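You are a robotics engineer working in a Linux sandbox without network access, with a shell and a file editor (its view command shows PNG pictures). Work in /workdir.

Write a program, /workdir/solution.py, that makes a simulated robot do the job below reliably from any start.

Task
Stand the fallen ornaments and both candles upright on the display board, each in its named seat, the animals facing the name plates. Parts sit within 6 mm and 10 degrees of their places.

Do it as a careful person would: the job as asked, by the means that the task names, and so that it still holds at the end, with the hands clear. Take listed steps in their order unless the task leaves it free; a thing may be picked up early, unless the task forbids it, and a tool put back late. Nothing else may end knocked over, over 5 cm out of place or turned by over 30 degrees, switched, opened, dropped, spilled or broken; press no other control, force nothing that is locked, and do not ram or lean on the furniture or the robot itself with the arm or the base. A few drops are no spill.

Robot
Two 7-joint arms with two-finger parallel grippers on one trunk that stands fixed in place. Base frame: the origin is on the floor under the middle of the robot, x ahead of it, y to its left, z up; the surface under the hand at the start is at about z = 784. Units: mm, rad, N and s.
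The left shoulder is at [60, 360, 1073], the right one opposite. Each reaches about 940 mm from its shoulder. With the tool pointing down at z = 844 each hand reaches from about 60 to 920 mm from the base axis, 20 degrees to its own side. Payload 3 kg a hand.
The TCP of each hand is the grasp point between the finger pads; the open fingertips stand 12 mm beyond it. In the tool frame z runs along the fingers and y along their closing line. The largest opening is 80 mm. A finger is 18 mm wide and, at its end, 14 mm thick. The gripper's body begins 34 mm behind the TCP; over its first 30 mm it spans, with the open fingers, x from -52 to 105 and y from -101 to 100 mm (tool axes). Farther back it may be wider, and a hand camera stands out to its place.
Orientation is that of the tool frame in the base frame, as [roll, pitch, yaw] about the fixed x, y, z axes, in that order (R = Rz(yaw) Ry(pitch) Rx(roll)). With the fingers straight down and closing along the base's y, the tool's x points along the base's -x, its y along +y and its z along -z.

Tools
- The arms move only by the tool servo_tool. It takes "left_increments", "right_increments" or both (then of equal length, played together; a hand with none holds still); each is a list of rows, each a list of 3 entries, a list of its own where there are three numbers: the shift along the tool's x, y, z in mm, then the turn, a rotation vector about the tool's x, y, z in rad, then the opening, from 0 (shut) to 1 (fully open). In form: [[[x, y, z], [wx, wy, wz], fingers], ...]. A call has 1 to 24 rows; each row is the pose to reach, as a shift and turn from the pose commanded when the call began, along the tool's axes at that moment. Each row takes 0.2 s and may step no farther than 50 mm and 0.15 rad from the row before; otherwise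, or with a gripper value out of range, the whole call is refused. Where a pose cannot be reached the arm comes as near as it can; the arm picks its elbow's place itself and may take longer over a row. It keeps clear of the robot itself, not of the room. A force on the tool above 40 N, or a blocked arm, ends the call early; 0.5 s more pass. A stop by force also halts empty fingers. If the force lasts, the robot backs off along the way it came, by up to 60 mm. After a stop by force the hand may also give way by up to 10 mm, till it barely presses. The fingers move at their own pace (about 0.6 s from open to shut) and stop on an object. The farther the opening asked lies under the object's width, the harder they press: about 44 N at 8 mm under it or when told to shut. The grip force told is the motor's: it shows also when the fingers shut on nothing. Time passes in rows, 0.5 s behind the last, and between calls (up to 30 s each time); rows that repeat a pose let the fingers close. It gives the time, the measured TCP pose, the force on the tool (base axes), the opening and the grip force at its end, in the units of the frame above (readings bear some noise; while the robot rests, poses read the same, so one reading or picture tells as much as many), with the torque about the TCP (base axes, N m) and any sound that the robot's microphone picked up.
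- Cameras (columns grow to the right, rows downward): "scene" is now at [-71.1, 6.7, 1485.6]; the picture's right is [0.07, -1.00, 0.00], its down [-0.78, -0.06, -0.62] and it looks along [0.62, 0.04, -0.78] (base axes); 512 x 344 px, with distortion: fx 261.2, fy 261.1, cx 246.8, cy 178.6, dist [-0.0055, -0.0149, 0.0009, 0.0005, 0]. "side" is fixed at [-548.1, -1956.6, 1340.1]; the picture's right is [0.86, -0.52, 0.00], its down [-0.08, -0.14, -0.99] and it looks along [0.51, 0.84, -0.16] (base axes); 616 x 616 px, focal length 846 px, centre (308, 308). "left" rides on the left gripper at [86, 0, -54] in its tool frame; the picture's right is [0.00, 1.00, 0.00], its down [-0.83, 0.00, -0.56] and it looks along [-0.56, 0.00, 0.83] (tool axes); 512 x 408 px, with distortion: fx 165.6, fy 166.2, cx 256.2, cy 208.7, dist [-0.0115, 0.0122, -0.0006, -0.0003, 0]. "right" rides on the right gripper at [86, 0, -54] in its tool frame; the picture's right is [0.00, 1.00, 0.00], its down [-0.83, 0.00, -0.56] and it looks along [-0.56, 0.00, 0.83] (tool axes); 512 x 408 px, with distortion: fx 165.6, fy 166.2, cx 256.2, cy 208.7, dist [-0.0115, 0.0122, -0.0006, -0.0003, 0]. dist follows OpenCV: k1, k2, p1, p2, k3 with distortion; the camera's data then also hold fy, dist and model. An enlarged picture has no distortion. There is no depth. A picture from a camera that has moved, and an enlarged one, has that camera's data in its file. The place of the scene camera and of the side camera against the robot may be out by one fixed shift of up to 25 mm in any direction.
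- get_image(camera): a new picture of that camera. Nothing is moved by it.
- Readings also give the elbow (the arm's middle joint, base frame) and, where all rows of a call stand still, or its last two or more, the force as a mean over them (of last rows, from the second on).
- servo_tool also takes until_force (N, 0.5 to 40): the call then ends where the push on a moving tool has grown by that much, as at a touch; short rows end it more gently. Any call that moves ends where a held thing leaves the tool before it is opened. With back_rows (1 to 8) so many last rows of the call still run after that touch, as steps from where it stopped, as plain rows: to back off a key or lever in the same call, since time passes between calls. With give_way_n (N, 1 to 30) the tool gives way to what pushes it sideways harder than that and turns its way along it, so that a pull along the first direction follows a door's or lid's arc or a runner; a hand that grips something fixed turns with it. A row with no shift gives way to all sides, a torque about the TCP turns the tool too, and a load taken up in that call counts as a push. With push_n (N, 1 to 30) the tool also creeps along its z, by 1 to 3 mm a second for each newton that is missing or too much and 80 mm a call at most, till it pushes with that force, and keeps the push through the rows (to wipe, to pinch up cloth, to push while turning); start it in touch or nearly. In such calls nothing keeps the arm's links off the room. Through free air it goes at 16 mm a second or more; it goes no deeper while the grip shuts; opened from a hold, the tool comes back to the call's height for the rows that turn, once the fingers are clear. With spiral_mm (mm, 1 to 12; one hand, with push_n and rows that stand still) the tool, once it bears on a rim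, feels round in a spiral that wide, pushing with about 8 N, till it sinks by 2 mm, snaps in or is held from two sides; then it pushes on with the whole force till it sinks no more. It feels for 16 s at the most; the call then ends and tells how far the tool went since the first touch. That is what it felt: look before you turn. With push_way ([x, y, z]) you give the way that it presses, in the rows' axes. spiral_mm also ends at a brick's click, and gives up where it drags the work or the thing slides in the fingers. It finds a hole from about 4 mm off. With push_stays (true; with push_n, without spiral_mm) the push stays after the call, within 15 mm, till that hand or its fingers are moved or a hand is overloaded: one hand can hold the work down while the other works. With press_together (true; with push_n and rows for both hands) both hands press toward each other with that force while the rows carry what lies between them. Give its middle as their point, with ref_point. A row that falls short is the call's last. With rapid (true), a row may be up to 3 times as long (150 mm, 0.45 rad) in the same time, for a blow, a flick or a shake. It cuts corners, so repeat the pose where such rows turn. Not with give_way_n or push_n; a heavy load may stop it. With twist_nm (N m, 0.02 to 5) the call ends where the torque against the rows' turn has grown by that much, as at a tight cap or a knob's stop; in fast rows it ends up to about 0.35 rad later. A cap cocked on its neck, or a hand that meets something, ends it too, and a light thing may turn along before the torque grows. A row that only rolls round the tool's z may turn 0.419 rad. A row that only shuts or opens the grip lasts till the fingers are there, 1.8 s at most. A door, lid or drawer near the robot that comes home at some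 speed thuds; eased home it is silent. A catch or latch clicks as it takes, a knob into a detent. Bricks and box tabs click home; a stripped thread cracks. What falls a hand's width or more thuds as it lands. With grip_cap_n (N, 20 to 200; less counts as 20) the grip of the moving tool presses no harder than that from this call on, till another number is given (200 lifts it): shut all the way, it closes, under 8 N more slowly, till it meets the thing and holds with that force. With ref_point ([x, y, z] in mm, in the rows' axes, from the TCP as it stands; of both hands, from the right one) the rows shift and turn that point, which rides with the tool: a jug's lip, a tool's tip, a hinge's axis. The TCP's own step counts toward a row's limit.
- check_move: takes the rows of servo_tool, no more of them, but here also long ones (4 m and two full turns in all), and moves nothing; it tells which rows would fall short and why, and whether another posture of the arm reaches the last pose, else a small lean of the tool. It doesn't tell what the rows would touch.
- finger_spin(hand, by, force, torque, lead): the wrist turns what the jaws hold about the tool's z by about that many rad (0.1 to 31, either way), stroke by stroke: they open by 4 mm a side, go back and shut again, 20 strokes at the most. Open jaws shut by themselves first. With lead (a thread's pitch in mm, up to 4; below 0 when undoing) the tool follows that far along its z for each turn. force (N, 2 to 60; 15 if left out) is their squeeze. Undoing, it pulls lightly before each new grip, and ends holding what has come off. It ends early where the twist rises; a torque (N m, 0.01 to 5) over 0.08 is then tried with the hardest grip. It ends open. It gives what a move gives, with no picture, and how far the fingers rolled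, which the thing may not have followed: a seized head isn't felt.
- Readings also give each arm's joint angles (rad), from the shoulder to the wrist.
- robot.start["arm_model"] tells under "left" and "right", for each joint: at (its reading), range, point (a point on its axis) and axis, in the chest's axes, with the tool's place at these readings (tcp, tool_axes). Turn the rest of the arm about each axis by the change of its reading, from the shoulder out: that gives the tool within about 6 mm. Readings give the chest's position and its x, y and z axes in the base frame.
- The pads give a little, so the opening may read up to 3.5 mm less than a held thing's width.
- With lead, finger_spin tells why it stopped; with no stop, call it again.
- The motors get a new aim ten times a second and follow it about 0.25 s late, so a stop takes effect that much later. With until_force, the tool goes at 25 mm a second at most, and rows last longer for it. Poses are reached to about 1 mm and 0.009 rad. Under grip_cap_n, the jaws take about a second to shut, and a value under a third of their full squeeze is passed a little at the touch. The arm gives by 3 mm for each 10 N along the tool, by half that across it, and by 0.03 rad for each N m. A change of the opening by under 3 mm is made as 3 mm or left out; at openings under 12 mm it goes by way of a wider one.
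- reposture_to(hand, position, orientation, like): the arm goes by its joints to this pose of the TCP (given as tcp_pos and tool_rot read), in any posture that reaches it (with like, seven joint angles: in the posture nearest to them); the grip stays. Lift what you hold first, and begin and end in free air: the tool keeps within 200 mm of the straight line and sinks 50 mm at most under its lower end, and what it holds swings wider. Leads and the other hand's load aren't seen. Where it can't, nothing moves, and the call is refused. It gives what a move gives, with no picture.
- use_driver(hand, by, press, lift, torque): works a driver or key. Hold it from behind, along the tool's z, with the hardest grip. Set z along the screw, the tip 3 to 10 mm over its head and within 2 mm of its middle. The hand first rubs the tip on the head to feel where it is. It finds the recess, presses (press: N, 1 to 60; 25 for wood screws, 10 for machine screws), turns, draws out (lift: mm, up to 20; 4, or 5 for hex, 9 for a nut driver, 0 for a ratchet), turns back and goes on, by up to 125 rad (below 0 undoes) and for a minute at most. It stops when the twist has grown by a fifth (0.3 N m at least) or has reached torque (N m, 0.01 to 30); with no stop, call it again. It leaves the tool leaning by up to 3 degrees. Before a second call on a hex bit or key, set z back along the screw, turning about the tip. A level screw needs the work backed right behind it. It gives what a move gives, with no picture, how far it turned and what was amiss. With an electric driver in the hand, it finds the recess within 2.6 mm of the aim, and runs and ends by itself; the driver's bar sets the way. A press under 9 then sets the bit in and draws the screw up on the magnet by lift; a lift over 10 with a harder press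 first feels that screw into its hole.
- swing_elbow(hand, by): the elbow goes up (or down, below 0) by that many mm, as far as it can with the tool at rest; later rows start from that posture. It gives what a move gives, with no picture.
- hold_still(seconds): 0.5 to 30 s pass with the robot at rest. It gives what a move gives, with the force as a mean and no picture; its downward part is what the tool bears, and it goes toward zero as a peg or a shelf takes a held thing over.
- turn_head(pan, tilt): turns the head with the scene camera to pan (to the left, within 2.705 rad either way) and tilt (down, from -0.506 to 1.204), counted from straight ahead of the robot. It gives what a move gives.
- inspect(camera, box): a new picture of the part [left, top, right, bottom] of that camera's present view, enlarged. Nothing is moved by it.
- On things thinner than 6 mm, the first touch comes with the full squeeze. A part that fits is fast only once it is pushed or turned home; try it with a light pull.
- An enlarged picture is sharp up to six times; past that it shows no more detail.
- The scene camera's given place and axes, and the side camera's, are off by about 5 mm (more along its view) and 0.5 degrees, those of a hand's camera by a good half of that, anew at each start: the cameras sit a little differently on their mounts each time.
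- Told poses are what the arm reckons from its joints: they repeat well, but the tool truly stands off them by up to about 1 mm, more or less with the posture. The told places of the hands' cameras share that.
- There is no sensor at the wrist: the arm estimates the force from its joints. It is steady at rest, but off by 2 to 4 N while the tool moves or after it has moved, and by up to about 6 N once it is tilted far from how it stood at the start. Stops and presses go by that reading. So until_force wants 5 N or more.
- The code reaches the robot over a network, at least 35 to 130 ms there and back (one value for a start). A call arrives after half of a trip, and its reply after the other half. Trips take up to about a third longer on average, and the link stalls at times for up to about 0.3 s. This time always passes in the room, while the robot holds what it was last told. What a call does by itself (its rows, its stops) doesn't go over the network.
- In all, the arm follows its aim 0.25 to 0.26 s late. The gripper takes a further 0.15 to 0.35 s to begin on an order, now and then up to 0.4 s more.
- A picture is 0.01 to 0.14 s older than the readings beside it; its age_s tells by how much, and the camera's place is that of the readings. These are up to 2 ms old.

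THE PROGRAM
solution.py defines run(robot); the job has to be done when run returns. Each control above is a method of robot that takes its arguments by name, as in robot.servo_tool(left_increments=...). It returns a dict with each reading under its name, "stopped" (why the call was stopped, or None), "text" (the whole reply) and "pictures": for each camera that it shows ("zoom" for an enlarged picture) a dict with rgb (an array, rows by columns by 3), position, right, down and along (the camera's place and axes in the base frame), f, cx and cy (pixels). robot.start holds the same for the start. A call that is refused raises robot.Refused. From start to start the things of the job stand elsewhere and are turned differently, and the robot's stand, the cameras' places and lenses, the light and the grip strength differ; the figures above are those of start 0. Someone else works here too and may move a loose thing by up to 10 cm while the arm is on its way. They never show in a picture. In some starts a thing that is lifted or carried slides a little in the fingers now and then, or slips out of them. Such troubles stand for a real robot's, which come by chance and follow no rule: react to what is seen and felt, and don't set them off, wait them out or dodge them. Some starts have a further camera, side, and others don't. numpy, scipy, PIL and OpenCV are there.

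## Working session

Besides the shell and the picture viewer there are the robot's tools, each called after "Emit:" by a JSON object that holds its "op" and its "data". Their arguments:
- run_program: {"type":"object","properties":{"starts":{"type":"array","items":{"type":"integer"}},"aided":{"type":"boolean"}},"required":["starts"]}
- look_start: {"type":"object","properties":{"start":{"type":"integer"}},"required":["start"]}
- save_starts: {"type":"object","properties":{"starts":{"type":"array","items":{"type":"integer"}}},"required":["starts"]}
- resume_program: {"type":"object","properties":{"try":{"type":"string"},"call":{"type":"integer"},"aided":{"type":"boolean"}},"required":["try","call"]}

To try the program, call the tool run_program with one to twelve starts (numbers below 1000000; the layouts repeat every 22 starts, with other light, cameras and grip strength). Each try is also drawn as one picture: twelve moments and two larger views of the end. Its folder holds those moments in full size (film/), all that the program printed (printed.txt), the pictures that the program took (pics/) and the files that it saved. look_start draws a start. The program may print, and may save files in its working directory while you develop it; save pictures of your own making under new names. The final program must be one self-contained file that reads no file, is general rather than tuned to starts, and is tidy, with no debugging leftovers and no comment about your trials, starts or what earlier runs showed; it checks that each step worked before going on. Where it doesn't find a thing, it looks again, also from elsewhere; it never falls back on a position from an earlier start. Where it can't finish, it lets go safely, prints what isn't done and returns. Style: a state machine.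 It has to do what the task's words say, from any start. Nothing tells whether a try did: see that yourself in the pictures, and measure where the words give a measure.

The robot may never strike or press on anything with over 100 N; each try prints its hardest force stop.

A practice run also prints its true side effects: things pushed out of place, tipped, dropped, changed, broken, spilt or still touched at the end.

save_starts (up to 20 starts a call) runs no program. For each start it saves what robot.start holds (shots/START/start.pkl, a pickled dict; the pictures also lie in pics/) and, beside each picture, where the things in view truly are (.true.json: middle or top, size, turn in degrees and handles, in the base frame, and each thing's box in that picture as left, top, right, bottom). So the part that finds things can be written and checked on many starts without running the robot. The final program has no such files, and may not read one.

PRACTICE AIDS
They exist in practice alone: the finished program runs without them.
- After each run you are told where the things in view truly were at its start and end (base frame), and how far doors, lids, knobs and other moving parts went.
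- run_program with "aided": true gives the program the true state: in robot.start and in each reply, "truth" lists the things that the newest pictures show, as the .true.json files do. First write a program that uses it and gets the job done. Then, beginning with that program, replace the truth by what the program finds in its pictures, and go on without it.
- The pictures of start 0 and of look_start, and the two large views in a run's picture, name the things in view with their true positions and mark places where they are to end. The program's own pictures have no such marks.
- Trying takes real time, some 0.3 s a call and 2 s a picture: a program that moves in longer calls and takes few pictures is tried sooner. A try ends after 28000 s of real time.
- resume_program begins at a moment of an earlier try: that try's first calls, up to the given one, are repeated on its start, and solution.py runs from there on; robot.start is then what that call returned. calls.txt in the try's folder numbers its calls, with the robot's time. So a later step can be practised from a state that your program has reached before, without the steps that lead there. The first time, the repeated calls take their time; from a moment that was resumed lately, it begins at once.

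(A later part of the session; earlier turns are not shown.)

```bash
cd /workdir; cat src/35_shapes.py; sed -n 1,60p src/50_camera.py
```

```text
# ------------------------------------------------------- the things of the job

ONE, PAIR, ROUND, SQUARE = range(4)
ALL_ROUND, HALF_ROUND = range(0, 360, 10), range(0, 181, 10)
SIDEWAYS = [side + lean for side in (0, 180) for lean in range(-50, 51, 10)]
DEPTHS = ((12.5, 0.0), (9.0, 1.5), (5.5, 6.0))      # how far the fingertips pass the grip's point, and the cost
SIDE_RESTS = ((0, 0), (88, 0), (-88, 0), (113, -4), (-113, -4), (180, -6), (0, 40))


class Grasp:
    """A tool pose in a thing's own frame, with the width that the fingers meet there and what using it costs.

    A rough one may turn the thing, and only does to slide it a little.
    """

    def __init__(self, tool, width, cost=0.0, rough=False):
        self.tool, self.width, self.cost, self.rough = tool, width, cost, rough
        self.opening = min(OPENING, 2 * math.ceil((width + 9) / 2))
        self.lean = math.acos(np.clip(-tool[2, 2], -1, 1)) / DEG

    def carried(self, shape):
        """The balls of a thing that is held like this, in the tool frame."""
        return move_balls(inverse(self.tool), shape.balls)

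    def headroom(self):
        """How far the hand stays above the ground when the thing stands upright."""
        balls = move_balls(self.tool, np.vstack([Gripper.at(self.opening).points, WRIST_BALLS]))
        return (balls[:, 2] - balls[:, 3]).min()


class Shape:
    """A thing's form. Each part is the hull of some spheres (x, y, z, radius) and has one colour.

    The origin is the middle of the footprint, z is up and x is where an animal looks. Rests are the
    (roll, pitch) at which it can lie, leans those at which its foliage can prop it up. The sign is the
    colour that it is spotted by. A grip is a point, a closing line, the angles about that line to come
    from, and a cost. A disc (z, radius, up or down) is a pale round face. A crease is an edge that shows
    within the outline: its two ends, the faces that meet there and what kind of edge it is.
    """

    def __init__(self, parts, sign, rests, grips, rough_grips=(), folds=1, foliage=(), leans=(), discs=(), creases=()):
        self.sign, self.folds, self.leafy = sign, folds, bool(foliage)
        self.grips = [(*grip, False) for grip in grips] + [(*grip, True) for grip in rough_grips]
        self.rests, self.leans = ([turn(Y, pitch) @ turn(X, roll) for roll, pitch in angles] for angles in (rests, leans))
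        self.discs, self.creases = discs, creases
        self.foliage = np.array(foliage, float).reshape(-1, 4)
        self.parts, balls = [], [self.foliage]
        for colour, kind, spheres in parts:
            spheres = np.array(spheres, float)
            if kind in (ONE, PAIR):
                for side in (1, -1)[:1 + kind]:
                    self.parts.append((colour, spheres * (1, side, 1, 1)))
                    balls += [self.strung(a, b) for a, b in itertools.combinations_with_replacement(self.parts[-1][1], 2)]
            else:
                self.parts.append((colour, np.vstack([self.ring(sphere, kind, 32 if kind == ROUND else 4) for sphere in spheres])))
                balls.append(self.packed(spheres[0], spheres[-1], kind))
        self.spheres = np.vstack([spheres for _, spheres in self.parts])
        self.balls = np.unique(np.vstack(balls).round(2), axis=0)
        low, high = (self.spheres[:, :3] - self.spheres[:, 3:]).min(0), (self.spheres[:, :3] + self.spheres[:, 3:]).max(0)
        self.centre, self.radius, self.height = (low + high) / 2, np.linalg.norm(high - low) / 2, high[2]
        self.least_width = (high - low).min()
        marked = np.vstack([self.foliage] + [spheres for colour, spheres in self.parts if colour == sign])
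        self.sign_centre = np.average(marked[:, :3], 0, marked[:, 3] ** 2)

    @staticmethod
    def strung(a, b):
        return np.linspace(a, b, 1 + math.ceil(np.linalg.norm((a - b)[:3]) / max(5, 0.8 * min(a[3], b[3]))))

    @staticmethod
    def ring(sphere, kind, count):
        angles = (np.arange(count) / count + 1 / 8) * 2 * math.pi
        around = np.column_stack([np.cos(angles), np.sin(angles)])
        if kind == SQUARE:
            around /= np.abs(around).max(1, keepdims=True)
        return np.hstack([around * sphere[0], np.tile(sphere[2:], (count, 1))])

    def packed(self, bottom, top, kind, radius=7.0):
        """Balls that line the walls of a round or square part."""
        bottom, top = [np.array([x + r - radius, 0, z + end * (r - radius), radius])
                       for (x, _, z, r), end in ((bottom, -1), (top, 1))]
        if top[2] < bottom[2]:
            return np.zeros((0, 4))
        layers = np.linspace(bottom, top, 2 + int((top[2] - bottom[2]) / 12))
        return np.vstack([self.ring(layer, kind, 8 if top[0] < 13 else 16) for layer in layers])

    def silhouettes(self, local, count):
        """Each part's silhouette for an eye that sees the thing at this pose: corners and supporting lines."""
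        angles = np.arange(count) * 2 * math.pi / count
        ways = np.column_stack([np.cos(angles), np.sin(angles)])
        centres, radii = apply(local, self.spheres[:, :3]), self.spheres[:, 3:]
        along, depth = centres[:, :2] @ ways.T, np.maximum(centres[:, 2:], radii + 1)
        reach = (along * depth + radii * np.sqrt(along ** 2 + depth ** 2 - radii ** 2)) / (depth ** 2 - radii ** 2)
        ends = np.cumsum([0] + [len(spheres) for _, spheres in self.parts])
        outermost = np.array([first + reach[first:end].argmax(0) for first, end in zip(ends, ends[1:])])
        lines = reach[outermost, np.arange(count)]
        normals = unit(np.dstack([np.broadcast_to(ways, lines.shape + (2,)), -lines]))
        return centres[outermost] + normals * radii[outermost], lines, ways

    def outline(self, frame, eye, spacing=1.5):
        """Points on the outline as seen from the eye, their outward normals and what each belongs to."""
        sight = looking(eye, apply(frame, self.centre))
        corners, lines, ways = self.silhouettes(inverse(sight) @ frame, 48)
        sides = (np.roll(corners, -1, 1) - corners).reshape(-1, 3)
        normals = np.cross(sides, unit(corners.reshape(-1, 3)))
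        lengths = np.linalg.norm(normals, axis=1)
        ends = np.cumsum(lengths)
        stations = np.arange(spacing / 2, ends[-1], spacing)
        side = np.searchsorted(ends, stations)
        points = corners.reshape(-1, 3)[side] + sides[side] * (1 - (ends[side] - stations) / lengths[side])[:, None]
        part = side // len(ways)
        outside = (((points[:, :2] / points[:, 2:]) @ ways.T)[:, None] - lines).max(2) * points[:, 2:]
        outside[np.arange(len(points)), part] = 1
        free = outside.min(1) > 0.05
        colours = np.array([colour for colour, _ in self.parts])
        pieces = [(apply(sight, points[free]), unit(normals[side[free]]) @ sight[:3, :3].T, colours[part[free]])]
        for rim in self.disc_rims(frame, eye):
            across = unit(np.cross(np.roll(rim, -1, 0) - np.roll(rim, 1, 0), rim - eye))
            near = (rim - rim.mean(0)) @ unit(eye - rim.mean(0)) > -2
            pieces.append((rim[near], across[near], np.full(near.sum(), "pale")))
        for ends, faces, kind in self.creases:
            (first, last), faces = apply(frame, ends), faces @ frame[:3, :3].T
            if (faces @ unit(eye - (first + last) / 2)).min() > 0.15:
                line = np.linspace(first, last, int(np.linalg.norm(last - first) / spacing))
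                pieces.append((line, unit(np.cross(last - first, line - eye)), np.full(len(line), kind)))
        return [np.concatenate(column) for column in zip(*pieces)]

    def disc_rims(self, frame, eye):
        """The rims of the discs that face the eye."""
        own = apply(inverse(frame), eye)
        return [apply(frame, self.ring((radius, 0, z, 0), ROUND, 48)[:, :3])
                for z, radius, facing in self.discs if unit(own - Z * z)[2] * facing > 0.2]

    def landmarks(self, frame):
        """A few points spread over the thing."""
        return apply(frame, self.spheres[::1 + len(self.spheres) // 16, :3])

    def lowest(self, frame):
        """Height of the lowest point, foliage aside."""
        return float((apply(frame, self.spheres[:, :3])[:, 2] - self.spheres[:, 3]).min())

    def resting(self, rotation, place):
        """The pose with this rotation that has its centre over a place on the ground."""
        frame = pose(rotation, np.asarray(place, float) - rotation @ self.centre)
        return shifted(frame, Z * (place[2] - self.lowest(frame)))

    def variants(self, frame):
        """All poses that cannot be told from this one."""
        count = 1 if self.leafy else self.folds
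        if self.discs and abs(frame[2, 2]) < 0.7:
            frame = tool_pose(frame[:3, 3], frame[:3, 2], Z)
        return np.array([frame @ pose(turn(Z, 360 * k / count)) for k in range(count)])

    def grasps(self):
        """All ways to grip along the grips that keep the hand clear of the thing."""
        found = []
        for point, closing, angles, cost, rough in self.grips:
            across = unit(np.cross(closing, np.cross(-Z if abs(closing[2]) < 0.7 else Y, closing)))
            for angle, flip, (depth, toll) in itertools.product(angles, (1, -1), DEPTHS):
                tool = backed(tool_pose(point, turn(closing, angle) @ across, closing * flip), FINGERTIP - depth)
                balls = move_balls(inverse(tool), self.balls)
                outside = np.maximum(np.abs(balls[:, [0, 2]] - (0, PAD_MIDDLE)) - 9, 0)
                bulge = balls[:, 3] ** 2 - (outside ** 2).sum(1)
                sides, bulge = balls[bulge > 0, 1], np.sqrt(bulge[bulge > 0])
                if not len(sides):
                    continue
                low, high = (sides - bulge).min(), (sides + bulge).max()
                grasp = Grasp(tool @ pose(None, Y * (low + high) / 2), high - low, cost + toll, rough)
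                balls[:, 1] -= (low + high) / 2
                swept = np.vstack([balls + (0, 0, back, 0) for back in (0, 8, 16, 28)])
                slack = (Gripper.at(grasp.opening).boxes.distance(swept[:, :3]) - swept[:, 3]).min()
                pinched = (Gripper.at(grasp.width + 1).boxes.distance(balls[:, :3]) - balls[:, 3]).min()
                if slack > 1.5 and pinched > -0.5 and abs(low + high) < 10:
                    grasp.cost += max(0, 4 - slack) / 3
                    found.append(grasp)
        return found


def animal_grips(waist, height, hip, shoulder, feet):
    """Across the flanks, from back to belly between the legs, or from back to feet. Places are along the body."""
    grips = [((waist, 0, height), Y, ALL_ROUND, 0)]
    grips += [((x, 0, height - 2), Y, range(-40, 41, 10), abs(x - waist) / 40)
              for x in (hip, (hip + waist) / 2, (waist + shoulder) / 2, shoulder)]
    for roll in range(-30, 31, 10):
        closing = turn(X, roll) @ Z
        grips += [((waist - back, 0, height), closing, SIDEWAYS, abs(roll) / 100 + back / 20) for back in (0, 3)]
        grips += [((x, 0, height) - 9 * closing, closing, SIDEWAYS, 0.5 + abs(roll) / 50) for x in feet if abs(roll) < 30]
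    return grips + [((waist, 0, height), turn(X, roll) @ Z, ALL_ROUND[::2], 2) for roll in (-75, -60, -45, 45, 60, 75)]


def head_grips(x, z):
    """By the head of an animal that lies on its side."""
    return [((x, 0, z), turn(Y, pitch) @ Z, ALL_ROUND[::2], 0) for pitch in (-40, -20, 0, 20, 40)]


def pot_grips():
    """From each of the four sides, under the leaves; the higher, the nearer to the centre of weight."""
    return [(turn(Z, yaw) @ (-19.5, 0, z), turn(Z, yaw) @ Y, range(-60, -121, -10), (64 - z) / 8)
            for yaw in range(0, 360, 90) for z in (34, 44, 54, 64)]


def pot_creases():
    """The corners of the walls, and both borders of the light band round the top."""
    side = [([(26.4, 26.4, 8), (33.9, 33.9, 72)], [X, Y], "corner"),
            ([(35.5, -31, 81), (35.5, 31, 81)], [X, Z], "band"), ([(33.8, 30, 82.4), (33.8, -30, 82.4)], [Z], "band")]
    return [(ends @ turn(Z, yaw), faces @ turn(Z, yaw), kind) for yaw in range(0, 360, 90) for ends, faces, kind in side]


SHAPES = {
    "lion": Shape([
        ("ochre", ONE, [(-19.2, 0, 36.7, 11.4), (19.1, 0, 36.8, 13.4)]),
        ("brown", ONE, [(31.3, 0, 44.8, 16.1)]),
        ("ochre", ONE, [(43.2, 0, 45.8, 9.6), (53.3, 0, 41.9, 5.1)]),
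        ("ochre", PAIR, [(-21.1, 8.5, 29.6, 6.1), (-21.2, 8.6, 4.2, 4.2)]),
        ("ochre", PAIR, [(21.2, 8.6, 29.4, 6.0), (21.2, 8.6, 4.2, 4.2)]),
        ("ochre", ONE, [(-30.6, 0, 41.5, 1.6), (-41.6, 0, 20.9, 2.4)])],
        "ochre", SIDE_RESTS, animal_grips(0, 37, -18, 23, (-19,)), head_grips(31, 45)),
    "panda": Shape([
        ("white", ONE, [(-15.0, 0, 33.5, 16.6), (6.9, 0, 34.6, 17.1)]),
        ("black", ONE, [(17.7, 0, 35.0, 16.9)]),
        ("white", ONE, [(38.9, 0, 40.0, 13.6), (50.7, 0, 36.4, 6.7)]),
        ("black", PAIR, [(36.0, 10.7, 52.0, 3.9)]),
        ("black", PAIR, [(-19.0, 10.2, 24.1, 7.5), (-19.2, 10.1, 5.3, 5.3)]),
        ("black", PAIR, [(19.0, 10.0, 25.8, 7.6), (19.1, 10.1, 5.4, 5.4)]),
        ("black", ONE, [(-11.6, 0, 26.7, 9.8), (12.4, 0, 27.2, 9.7)])],
        "black", SIDE_RESTS, animal_grips(0, 34, -17, 19, (-17, 17)), head_grips(39, 40)),
    "rhino": Shape([
        ("slate", ONE, [(-18.0, 0, 36.1, 16.4), (18.9, 0, 36.6, 17.8)]),
        ("slate", ONE, [(31.2, 0, 36.1, 13.1), (55.2, 0, 27.4, 7.3)]),
        ("slate", ONE, [(57.5, 0, 33.6, 3.4), (63.2, 0, 48.0, 0.8)]),
        ("slate", PAIR, [(36.3, 6.8, 49.6, 1.8)]),
        ("slate", PAIR, [(-19.8, 10.8, 27.5, 8.6), (-20.0, 11.2, 6.0, 6.0)]),
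        ("slate", PAIR, [(20.3, 10.7, 28.9, 8.6), (20.1, 11.2, 6.0, 6.0)]),
        ("slate", ONE, [(-33.3, 0, 41.2, 2.3), (-38.0, 0, 26.4, 1.5)])],
        "slate", SIDE_RESTS, animal_grips(0, 36, -18, 20, (-18, 18)), head_grips(44, 32)),
    "tiger": Shape([
        ("orange", ONE, [(-22.3, 0, 40.3, 12.9), (21.1, 0, 35.5, 13.4)]),
        ("orange", PAIR, [(27.4, 4.1, 49.6, 8.2), (31.2, 8.3, 39.9, 8.6)]),
        ("orange", ONE, [(31.4, 0, 35.1, 13.2), (50.7, 0, 42.9, 9.2)]),
        ("orange", ONE, [(59.5, 0, 41.7, 13.5), (69.2, 0, 38.1, 9.7), (59.4, 7.5, 35.3, 6.8), (59.4, -7.5, 35.3, 6.8)]),
        ("orange", PAIR, [(55.3, 12.5, 55.9, 3.0), (57.0, 7.7, 50.1, 4.4)]),
        ("orange", ONE, [(28.5, 9.4, 32.1, 6.8), (33.4, 10.1, 5.2, 3.3)]),
        ("orange", ONE, [(34.1, 10.1, 3.8, 3.8), (38.5, 10.1, 2.9, 3.0)]),
        ("orange", ONE, [(28.8, -9.8, 31.4, 6.8), (25.8, -10.3, 7.1, 3.5)]),
        ("orange", ONE, [(27.2, -10.3, 3.9, 3.7), (31.5, -10.2, 3.1, 3.0)]),
        ("orange", ONE, [(-21.5, 7.2, 39.2, 8.4), (-13.6, 9.4, 22.1, 5.6)]),
        ("orange", ONE, [(-17.9, 9.7, 18.2, 3.5), (-15.4, 9.7, 6.0, 3.1)]),
        ("orange", ONE, [(-14.3, 9.8, 3.4, 3.3), (-9.5, 9.9, 2.9, 2.9)]),
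        ("orange", ONE, [(-21.3, -7.1, 38.4, 9.5), (-22.2, -10.7, 24.6, 5.9)]),
        ("orange", ONE, [(-25.1, -10.5, 23.1, 5.5), (-39.4, -10.7, 15.2, 3.3)]),
        ("orange", ONE, [(-40.5, -10.8, 14.5, 3.3), (-37.5, -10.7, 3.3, 3.1)]),
        ("orange", ONE, [(-37.0, -10.6, 3.3, 3.3), (-32.6, -10.6, 3.0, 2.9)]),
        ("orange", ONE, [(-32.0, 0, 45.3, 3.5), (-41.8, 0.3, 38.6, 2.3)]),
        ("orange", ONE, [(-41.9, 0.5, 36.0, 2.3), (-48.3, 2.3, 17.3, 2.0)]),
        ("orange", ONE, [(-49.8, 2.3, 15.7, 2.1), (-59.8, 2.5, 13.6, 1.9)])],
        "orange", SIDE_RESTS, animal_grips(7, 38, -20, 30, (31,)), head_grips(62, 41)),
    "candle": Shape(
        [("gold", ROUND, [(19.65, 0, 4.6, 4.6), (24.8, 0, 62.0, 0.5)])],
        "gold", ((0, 0), (-88, 0), (180, 0)),
        [((0, 0, z), X, HALF_ROUND, abs(z - 33) / 40) for z in (31, 40, 47)] + [((0, 0, 31), Z, (0,), 1.0)],
        [((0, 0, 31), turn(Y, skew) @ X, range(50, 131, 20), abs(skew) / 15) for skew in (-30, -15, 15, 30)]
        + [((0, 0, 31), turn(axis, skew) @ Z, (0,), abs(skew) / 15) for axis in (X, Y) for skew in (-10, 10)],
        folds=12, discs=((0, 15.0, -1), (62.5, 22.4, 1))),
    "spray": Shape([
        ("green", SQUARE, [(13.7, 0, 3.6, 3.6), (13.9, 0, 27.5, 3.7)]),
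        ("white", SQUARE, [(13.5, 0, 29.5, 4.1), (13.65, 0, 78.1, 4.4)]),
        ("grey", ROUND, [(11.2, 0, 82.0, 1.2), (10.35, 0, 106.05, 1.75)])],
        "green", ((0, 0), (90, 0)),
        [((0, 0, z), X, HALF_ROUND, abs(z - 46) / 60) for z in (46, 60, 73)],
        [((0, 0, z), turn(Z, skew) @ X, range(70, 111, 10), abs(skew) / 15) for z in (46, 60) for skew in (-25, 25, 45)], folds=4),
    "pot": Shape(
        [("white", SQUARE, [(24.3, 0, 2.5, 2.5), (33.1, 0, 78.6, 3.0)])],
        "leaf", ((0, 0), (0, 84)), pot_grips(), folds=4, creases=pot_creases(),
        leans=((-65, 0), (-60, -31), (0, -48), (33, -40), (55, 0), (63, 27)),
        foliage=[(-49, -10, 95, 14), (-2, -36, 98, 18), (10, 0, 114, 33), (-86, -4, 131, 36), (-41, 16, 135, 51),
                 (-34, 64, 138, 29), (-86, -56, 142, 24), (-142, -36, 150, 20), (-34, -88, 154, 27), (-30, -4, 162, 63),
                 (-96, 12, 168, 48), (-2, -36, 182, 50), (-90, -72, 194, 36), (-106, -136, 198, 27), (-58, -100, 210, 42),
                 (-58, 48, 210, 40), (-16, -114, 222, 42), (-22, 0, 226, 74), (-86, -160, 234, 23), (-134, -144, 240, 36),
                 (-46, -12, 238, 58), (18, -60, 242, 39), (18, 84, 262, 23), (-76, -128, 270, 30), (2, -44, 270, 56),
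                 (10, -120, 274, 21), (-18, -32, 282, 49), (26, -76, 298, 40), (34, 62, 302, 32), (18, 0, 294, 44)]),
}


# ------------------------------------------------------------------- cameras

# A tone is (brightness against the picture's median, redness, blueness), all logarithmic: mean and spread.
TABLE_TONE = np.array([0, 0.01, -0.11])
COLOURS = {
    "ochre": ((-0.3, 0.27, -0.75), (0.5, 0.08, 0.18)), "brown": ((-0.9, 0.43, -0.45), (0.4, 0.09, 0.13)),
    "gold": ((-0.1, 0.25, -0.68), (0.6, 0.12, 0.22)), "orange": ((-0.1, 0.76, -0.85), (0.5, 0.17, 0.2)),
    "green": ((-0.3, -0.42, -0.23), (0.45, 0.09, 0.09)), "slate": ((-0.35, -0.09, 0.05), (0.4, 0.045, 0.05)),
    "black": ((-1.3, -0.02, -0.02), (0.3, 0.07, 0.07)), "white": ((0.4, -0.04, -0.01), (0.45, 0.035, 0.04)),
    "grey": ((-0.4, -0.05, -0.01), (0.4, 0.035, 0.04)), "leaf": ((-0.7, -0.35, -0.6), (0.6, 0.2, 0.3)),
    "pale": ((0.5, 0.01, -0.1), (0.4, 0.06, 0.12))}
OUTWARD_MIXES = {"gold": (0, -1, 2), "pale": (0, 1, -2), "band": (1, 0, 0), "foot": (-1, -1, 0)}
SURROUNDINGS = (
    ((0, 0.01, -0.1), (0.45, 0.035, 0.045)),      # table and tray
    ((-0.2, 0.22, -0.18), (0.4, 0.08, 0.07)),     # wood
    ((-0.4, -0.2, -0.12), (0.4, 0.06, 0.05)),     # felt
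    ((0.5, 0.08, -0.32), (0.4, 0.05, 0.08)),      # name plates
    ((0, 0, -0.2), (1.5, 0.8, 0.8)))              # anything else


def camera_frame(picture):
    axes = np.array([picture["right"], picture["down"], picture["along"]]).T
    return pose(Rotation.from_matrix(axes).as_matrix(), picture["position"])


class View:
    """An undistorted picture, with the parts of the robot that stood in its way."""

    def __init__(self, camera, picture, boxes, balls):
        self.camera, self.boxes, self.balls = camera, Boxes(boxes), balls
        self.told = camera_frame(picture)
        self.focal, self.middle = picture["f"], np.array([picture["cx"], picture["cy"]]) - 0.5
        self.size = np.array(picture["rgb"].shape[1::-1])
        red, green, blue = np.log(cv2.GaussianBlur(picture["rgb"].astype(np.float32), (0, 0), 0.8) + 10).transpose(2, 0, 1)
        self.tones = np.dstack([(red + green + blue) / 3, red - green, blue - green])
        self.tints = {}

    def tint(self, colour):
        """The chance that each pixel shows this colour and not the surroundings."""
        def likelihood(mean, spread):
            return np.exp(-0.5 * (((tones - mean) / spread) ** 2).sum(2)) / np.prod(spread)

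        if colour not in self.tints:
            tones = cv2.resize(self.tones, None, fx=0.5, fy=0.5, interpolation=cv2.INTER_AREA) - self.camera.cast
            tones[..., 0] -= np.median(tones[..., 0])
            tones = np.maximum(tones, (-1.4, -0.7, -0.9))
            own = likelihood(*COLOURS[colour])
            chance = own / (own + sum(likelihood(*other) for other in SURROUNDINGS))
            self.tints[colour] = cv2.resize(chance.astype(np.float32), tuple(self.size))
        return self.tints[colour]

    @property
    def frame(self):
        return self.told @ self.camera.error

    @property
    def eye(self):
        return self.frame[:3, 3]
```

```bash
cd /workdir; tools/build.sh dev/record.py dev/trace.py; cat dev/trace.py; cat dev/viewf.py; cat tools/run.sh; tools/run.sh /tmp/e7.py
```

```text
2598 /workdir/solution.py

# ---- development tracing
NAMES={'spray':'spray','candle':'gold candle','pot':'flower pot'}
def truth_of(c,name,near):
    T=[x for x in c.readings.get('truth') or () if NAMES.get(name,name) in x['name']]
    return min(T,key=lambda x:np.linalg.norm(x['centre']-near)) if T else None
def vs_truth(c,name,frame):
    if frame is None: return None
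    ce=apply(frame,SHAPES[name].centre); x=truth_of(c,name,ce)
    return x and f"err{(ce-x['centre']).round(1)} tilt {math.degrees(math.acos(min(1,frame[2,2]))):.0f}/{x['tilt']} yaw {math.degrees(math.atan2(frame[1,0],frame[0,0])):.0f}/{x['yaw']}"
CALLS=[0]; T0=time.time()
_call=Cell.call
def _c(s,control,**a):
    CALLS[0]+=1; r=_call(s,control,**a)
    if r['stopped']: 
        h=a.get('hand') or ('left' if 'left_increments' in a else 'right')
        log('      stop',CALLS[0],control,h,r['stopped'][:70],np.array(r[h+'_tcp_pos']),np.array(r[h+'_contact_force']))
    snd=[l for l in r['text'].split('\n') if 'sound' in l.lower() or 'heard' in l.lower()]
    if snd: log('      SOUND',CALLS[0],snd)
    return r
Cell.call=_c
def wrap_state(name):
    f=getattr(Job,name)
    @functools.wraps(f)
    def g(s):
        TAG[0]=name+' '+(s.thing.name if s.thing else ''); t=time.process_time()
        log(f"{name} {s.thing.name if s.thing else ''} call {CALLS[0]} view {len(REC)} t {s.cell.readings['time_s']:.0f} real {time.time()-T0:.0f}")
        try: r=f(s)
        except Trouble as e: log('   TROUBLE',e); raise
        if name in('choose','route') and s.reach and r.__name__ in('pick','place','pass_on'):
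            q=s.reach; g_=q.grasp or (q.takes and q.takes.grasp)
            log('   plan',s.thing.name,q.hand.name,q.purpose or r.__name__,f'cost {q.cost:.1f}',six(q.goal).round(),g_ and f'at {g_.tool[:3,3].round()} lean {g_.lean:.0f} w {g_.width:.0f}')
        if name=='survey':
            log('   '+'; '.join(f"{t.name} {'SEAT' if t.seat else None if t.pose is None else t.centre.round()}" for t in s.cell.things))
        if name=='verify' and STOP_AFTER and s.thing.name==STOP_AFTER: return None
        return r
    setattr(Job,name,g)
for n in 'align survey choose pick shift lift route pass_on place verify abandon recover finish'.split(): wrap_state(n)
_locate=locate
def locate(cell,thing,views):
    old=thing.pose; _locate(cell,thing,views)
    log('   locate',thing.name,[v.number for v in views],np.array([agreement(thing.shape,thing.pose,v,cell.screens(thing)) for v in views]),'moved',np.array(difference(old,thing.pose,thing.shape.centre)),vs_truth(cell,thing.name,thing.pose))
_ml=measure_load
def measure_load(hand,*h):
    old=hand.load_pose; t=time.process_time(); v=_ml(hand,*h); d=inverse(hand.tool)@hand.load_pose@inverse(old)@hand.tool
    log('   load',hand.load.name,[x.number for x in v],np.array([agreement(hand.load.shape,hand.load_pose,x,hand.cell.screens()) for x in v]),'moved',six(d).round(1),vs_truth(hand.cell,hand.load.name,hand.load_pose),f'w {hand.width} {time.process_time()-t:.1f}s')
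    for x in v: REC[x.number]['fitted']=(hand.load.name,hand.load_pose)
    return v
_grip=grip
def grip(hand,thing,grasp,frame):
    log('   grip off',six(inverse(frame@grasp.tool)@hand.tool).round(1),'force',hand.reading('contact_force'))
    _grip(hand,thing,grasp,frame); log('   grip',hand.width,round(grasp.width,1),hand.reading('gripper_force'),hand.reading('contact_force'))
_lower=lower
def lower(hand,goal):
    r=_lower(hand,goal); log('   lower',round(r,1),six(inverse(goal)@hand.tool).round(1),hand.reading('contact_force')); return r
_cal=calibrate
def calibrate(board,views,bp,cp,screens=()):
    b,m=_cal(board,views,bp,cp,screens)
    if len(views)>1 or (bp is SLIDING_PLAY and m<.55): log('   board',[v.number for v in views],six(inverse(board)@b),round(m,2))
    return b,m
_an=anchored
def anchored(camera,view,shape,frame):
    e=view.told; v=_an(camera,view,shape,frame); REC[v.number]['anchor']=v.told@inverse(e); return v
_si=sits_in
def sits_in(cell,seat,frame):
    r=_si(cell,seat,frame); log('   sits',r,six(inverse(nearest(seat.poses(cell.board),frame))@frame).round(1),vs_truth(cell,seat.name,frame)); return r
_pw=plan_watch
def plan_watch(holder,goal):
    t=time.process_time(); r=_pw(holder,goal)
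    log('   watch',r and (round(r.cost,1),(apply(r.goal,holder.cell.cameras[r.hand.name].mount[:3,3])-goal[:3,3]).round()),f'{time.process_time()-t:.1f}s'); return r
_hop=Hand.hop
def hop(s,a,b,tool=None):
    try: r=_hop(s,a,b,tool)
    except Trouble as e:
        if not getattr(e,'told',0):
            e.told=1; o=s.cell.obstacles(s); g=lambda q:s.gap(np.array([q]),o,s.width,s.load_balls())[0].round()
            log('      HOPFAIL',s.name,a,b,s.joints,g(a),g(b),g(s.joints),'other',s.other.joints)
        raise
    if not r: log('      hop astray',s.name,b,s.joints)
    return r
Hand.hop=hop
_bs=board_stays
def board_stays(cell,view):
    b=cell.board; r=_bs(cell,view)
    if not r: log('   BOARD MOVED',six(inverse(b)@cell.board))
    return r
STOP_AFTER=None
def run(robot):
    j=Job(robot)
    try: j.run()
    finally: dump(j.cell); log('end',CALLS[0],len(REC),j.cell.readings['time_s'],time.time()-T0,time.process_time())
ims=[]
for a in sys.argv[1:]:
    run,i,k=a.split(':'); d=load_rec(run); v=d['view'](int(i)); f=known(d,int(k),'pot'); sh=SHAPES['pot']
    im=v.rgb[:,:,::-1].copy(); im=cv2.convertScaleAbs(im,alpha=120/max(im.mean(),50)); s=500/im.shape[1]; im=cv2.resize(im,(500,int(im.shape[0]*s)),interpolation=cv2.INTER_AREA)
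    if f is not None:
        for u in v.pixels(sh.outline(f,v.eye)[0])*s: cv2.circle(im,tuple(np.clip(u*8,-9999,9999).astype(int)),5,(255,0,255),-1,cv2.LINE_AA,3)
        m=np.zeros(im.shape[:2],np.uint8)
        for b in move_balls(f,sh.foliage): cv2.circle(m,tuple(np.clip(v.pixels(b[None,:3])[0]*s,-9999,9999).astype(int)),int(b[3]*v.focal*s/np.linalg.norm(b[:3]-v.eye)),1,-1)
        cv2.drawContours(im,cv2.findContours(m,cv2.RETR_EXTERNAL,cv2.CHAIN_APPROX_NONE)[0],-1,(255,255,0),1)
    cv2.putText(im,f"{a} {v.camera.name} {v.tag}",(3,14),0,.45,(0,255,255),1); ims.append(np.pad(im,((0,400-im.shape[0]),(0,0),(0,0))))
while len(ims)%3: ims.append(ims[0]*0)
cv2.imwrite('/workdir/viz/m.png',np.vstack([np.hstack(ims[i:i+3]) for i in range(0,len(ims),3)]))
#!/bin/bash
# usage: tools/run.sh script.py args : runs the script after all modules and the offline helpers
f=$1; shift; cat /workdir/src/*.py /workdir/dev/offline.py /workdir/dev/fake.py $f > /tmp/all_$$.py; OMP_NUM_THREADS=1 OPENBLAS_NUM_THREADS=1 python3 /tmp/all_$$.py "$@"
031_start0 15 30 [(0.74, 0.58), (0.51, 0.5), (0.61, 0.42), (0.5, 0.33)] [-3, -126, -115, -48]
031_start1 15 30 [(0.75, 0.59), (0.5, 0.5), (0.62, 0.45), (0.51, 0.34)] [-6, -129, -116, -50]
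031_start2 15 30 [(0.72, 0.6), (0.48, 0.51), (0.6, 0.45), (0.5, 0.34)] [-6, -129, -116, -50]
031_start3 15 30 [(0.55, 0.48), (0.4, 0.45), (0.64, 0.49), (0.6, 0.43)] [0, -120, -111, -45]
031_start13 15 30 [(0.75, 0.59), (0.53, 0.52), (0.59, 0.4), (0.47, 0.31)] [0, -123, -113, -46]
031_start20 15 30 [(0.79, 0.58), (0.56, 0.51), (0.62, 0.39), (0.49, 0.31)] [-1, -124, -114, -47]
031_start0 205 205 [(0.75, 0.56), (0.65, 0.47), (0.54, 0.5), (0.58, 0.46)] [90, 90, 90, 91]
031_start1 183 183 [(0.71, 0.55), (0.6, 0.39), (0.49, 0.45), (0.55, 0.45)] [90, 90, 90, 91]
031_start2 207 207 [(0.68, 0.56), (0.58, 0.39), (0.48, 0.45), (0.53, 0.45)] [91, 90, 91, 92]
031_start3 192 192 [(0.66, 0.57), (0.58, 0.41), (0.47, 0.46), (0.52, 0.45)] [91, 91, 91, 91]
031_start13 224 224 [(0.76, 0.57), (0.66, 0.51), (0.54, 0.54), (0.62, 0.48)] [91, 90, 91, 91]
031_start20 231 231 [(0.81, 0.56), (0.7, 0.49), (0.6, 0.54), (0.68, 0.48)] [91, 92, 90, 90]
032_start23 192 196 [(0.67, 0.62), (0.5, 0.72), (0.51, 0.72), (0.48, 0.52)] [-16, -139, -111, -53]
032_start23 192 198 [(0.65, 0.39), (0.66, 0.59), (0.5, 0.46), (0.38, 0.29)] [32, -42, -60, -4]
032_start27 193 199 [(0.49, 0.53), (0.44, 0.54), (0.58, 0.62), (0.59, 0.5)] [-24, -135, -130, -62]
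032_start27 204 209 [(0.45, 0.52), (0.34, 0.43), (0.52, 0.57), (0.58, 0.51)] [-24, -135, -130, -62]
032_start22 198 204 [(0.53, 0.69), (0.27, 0.71), (0.06, 0.55), (0.01, 0.63)] [-32, -146, -134, -72]
```

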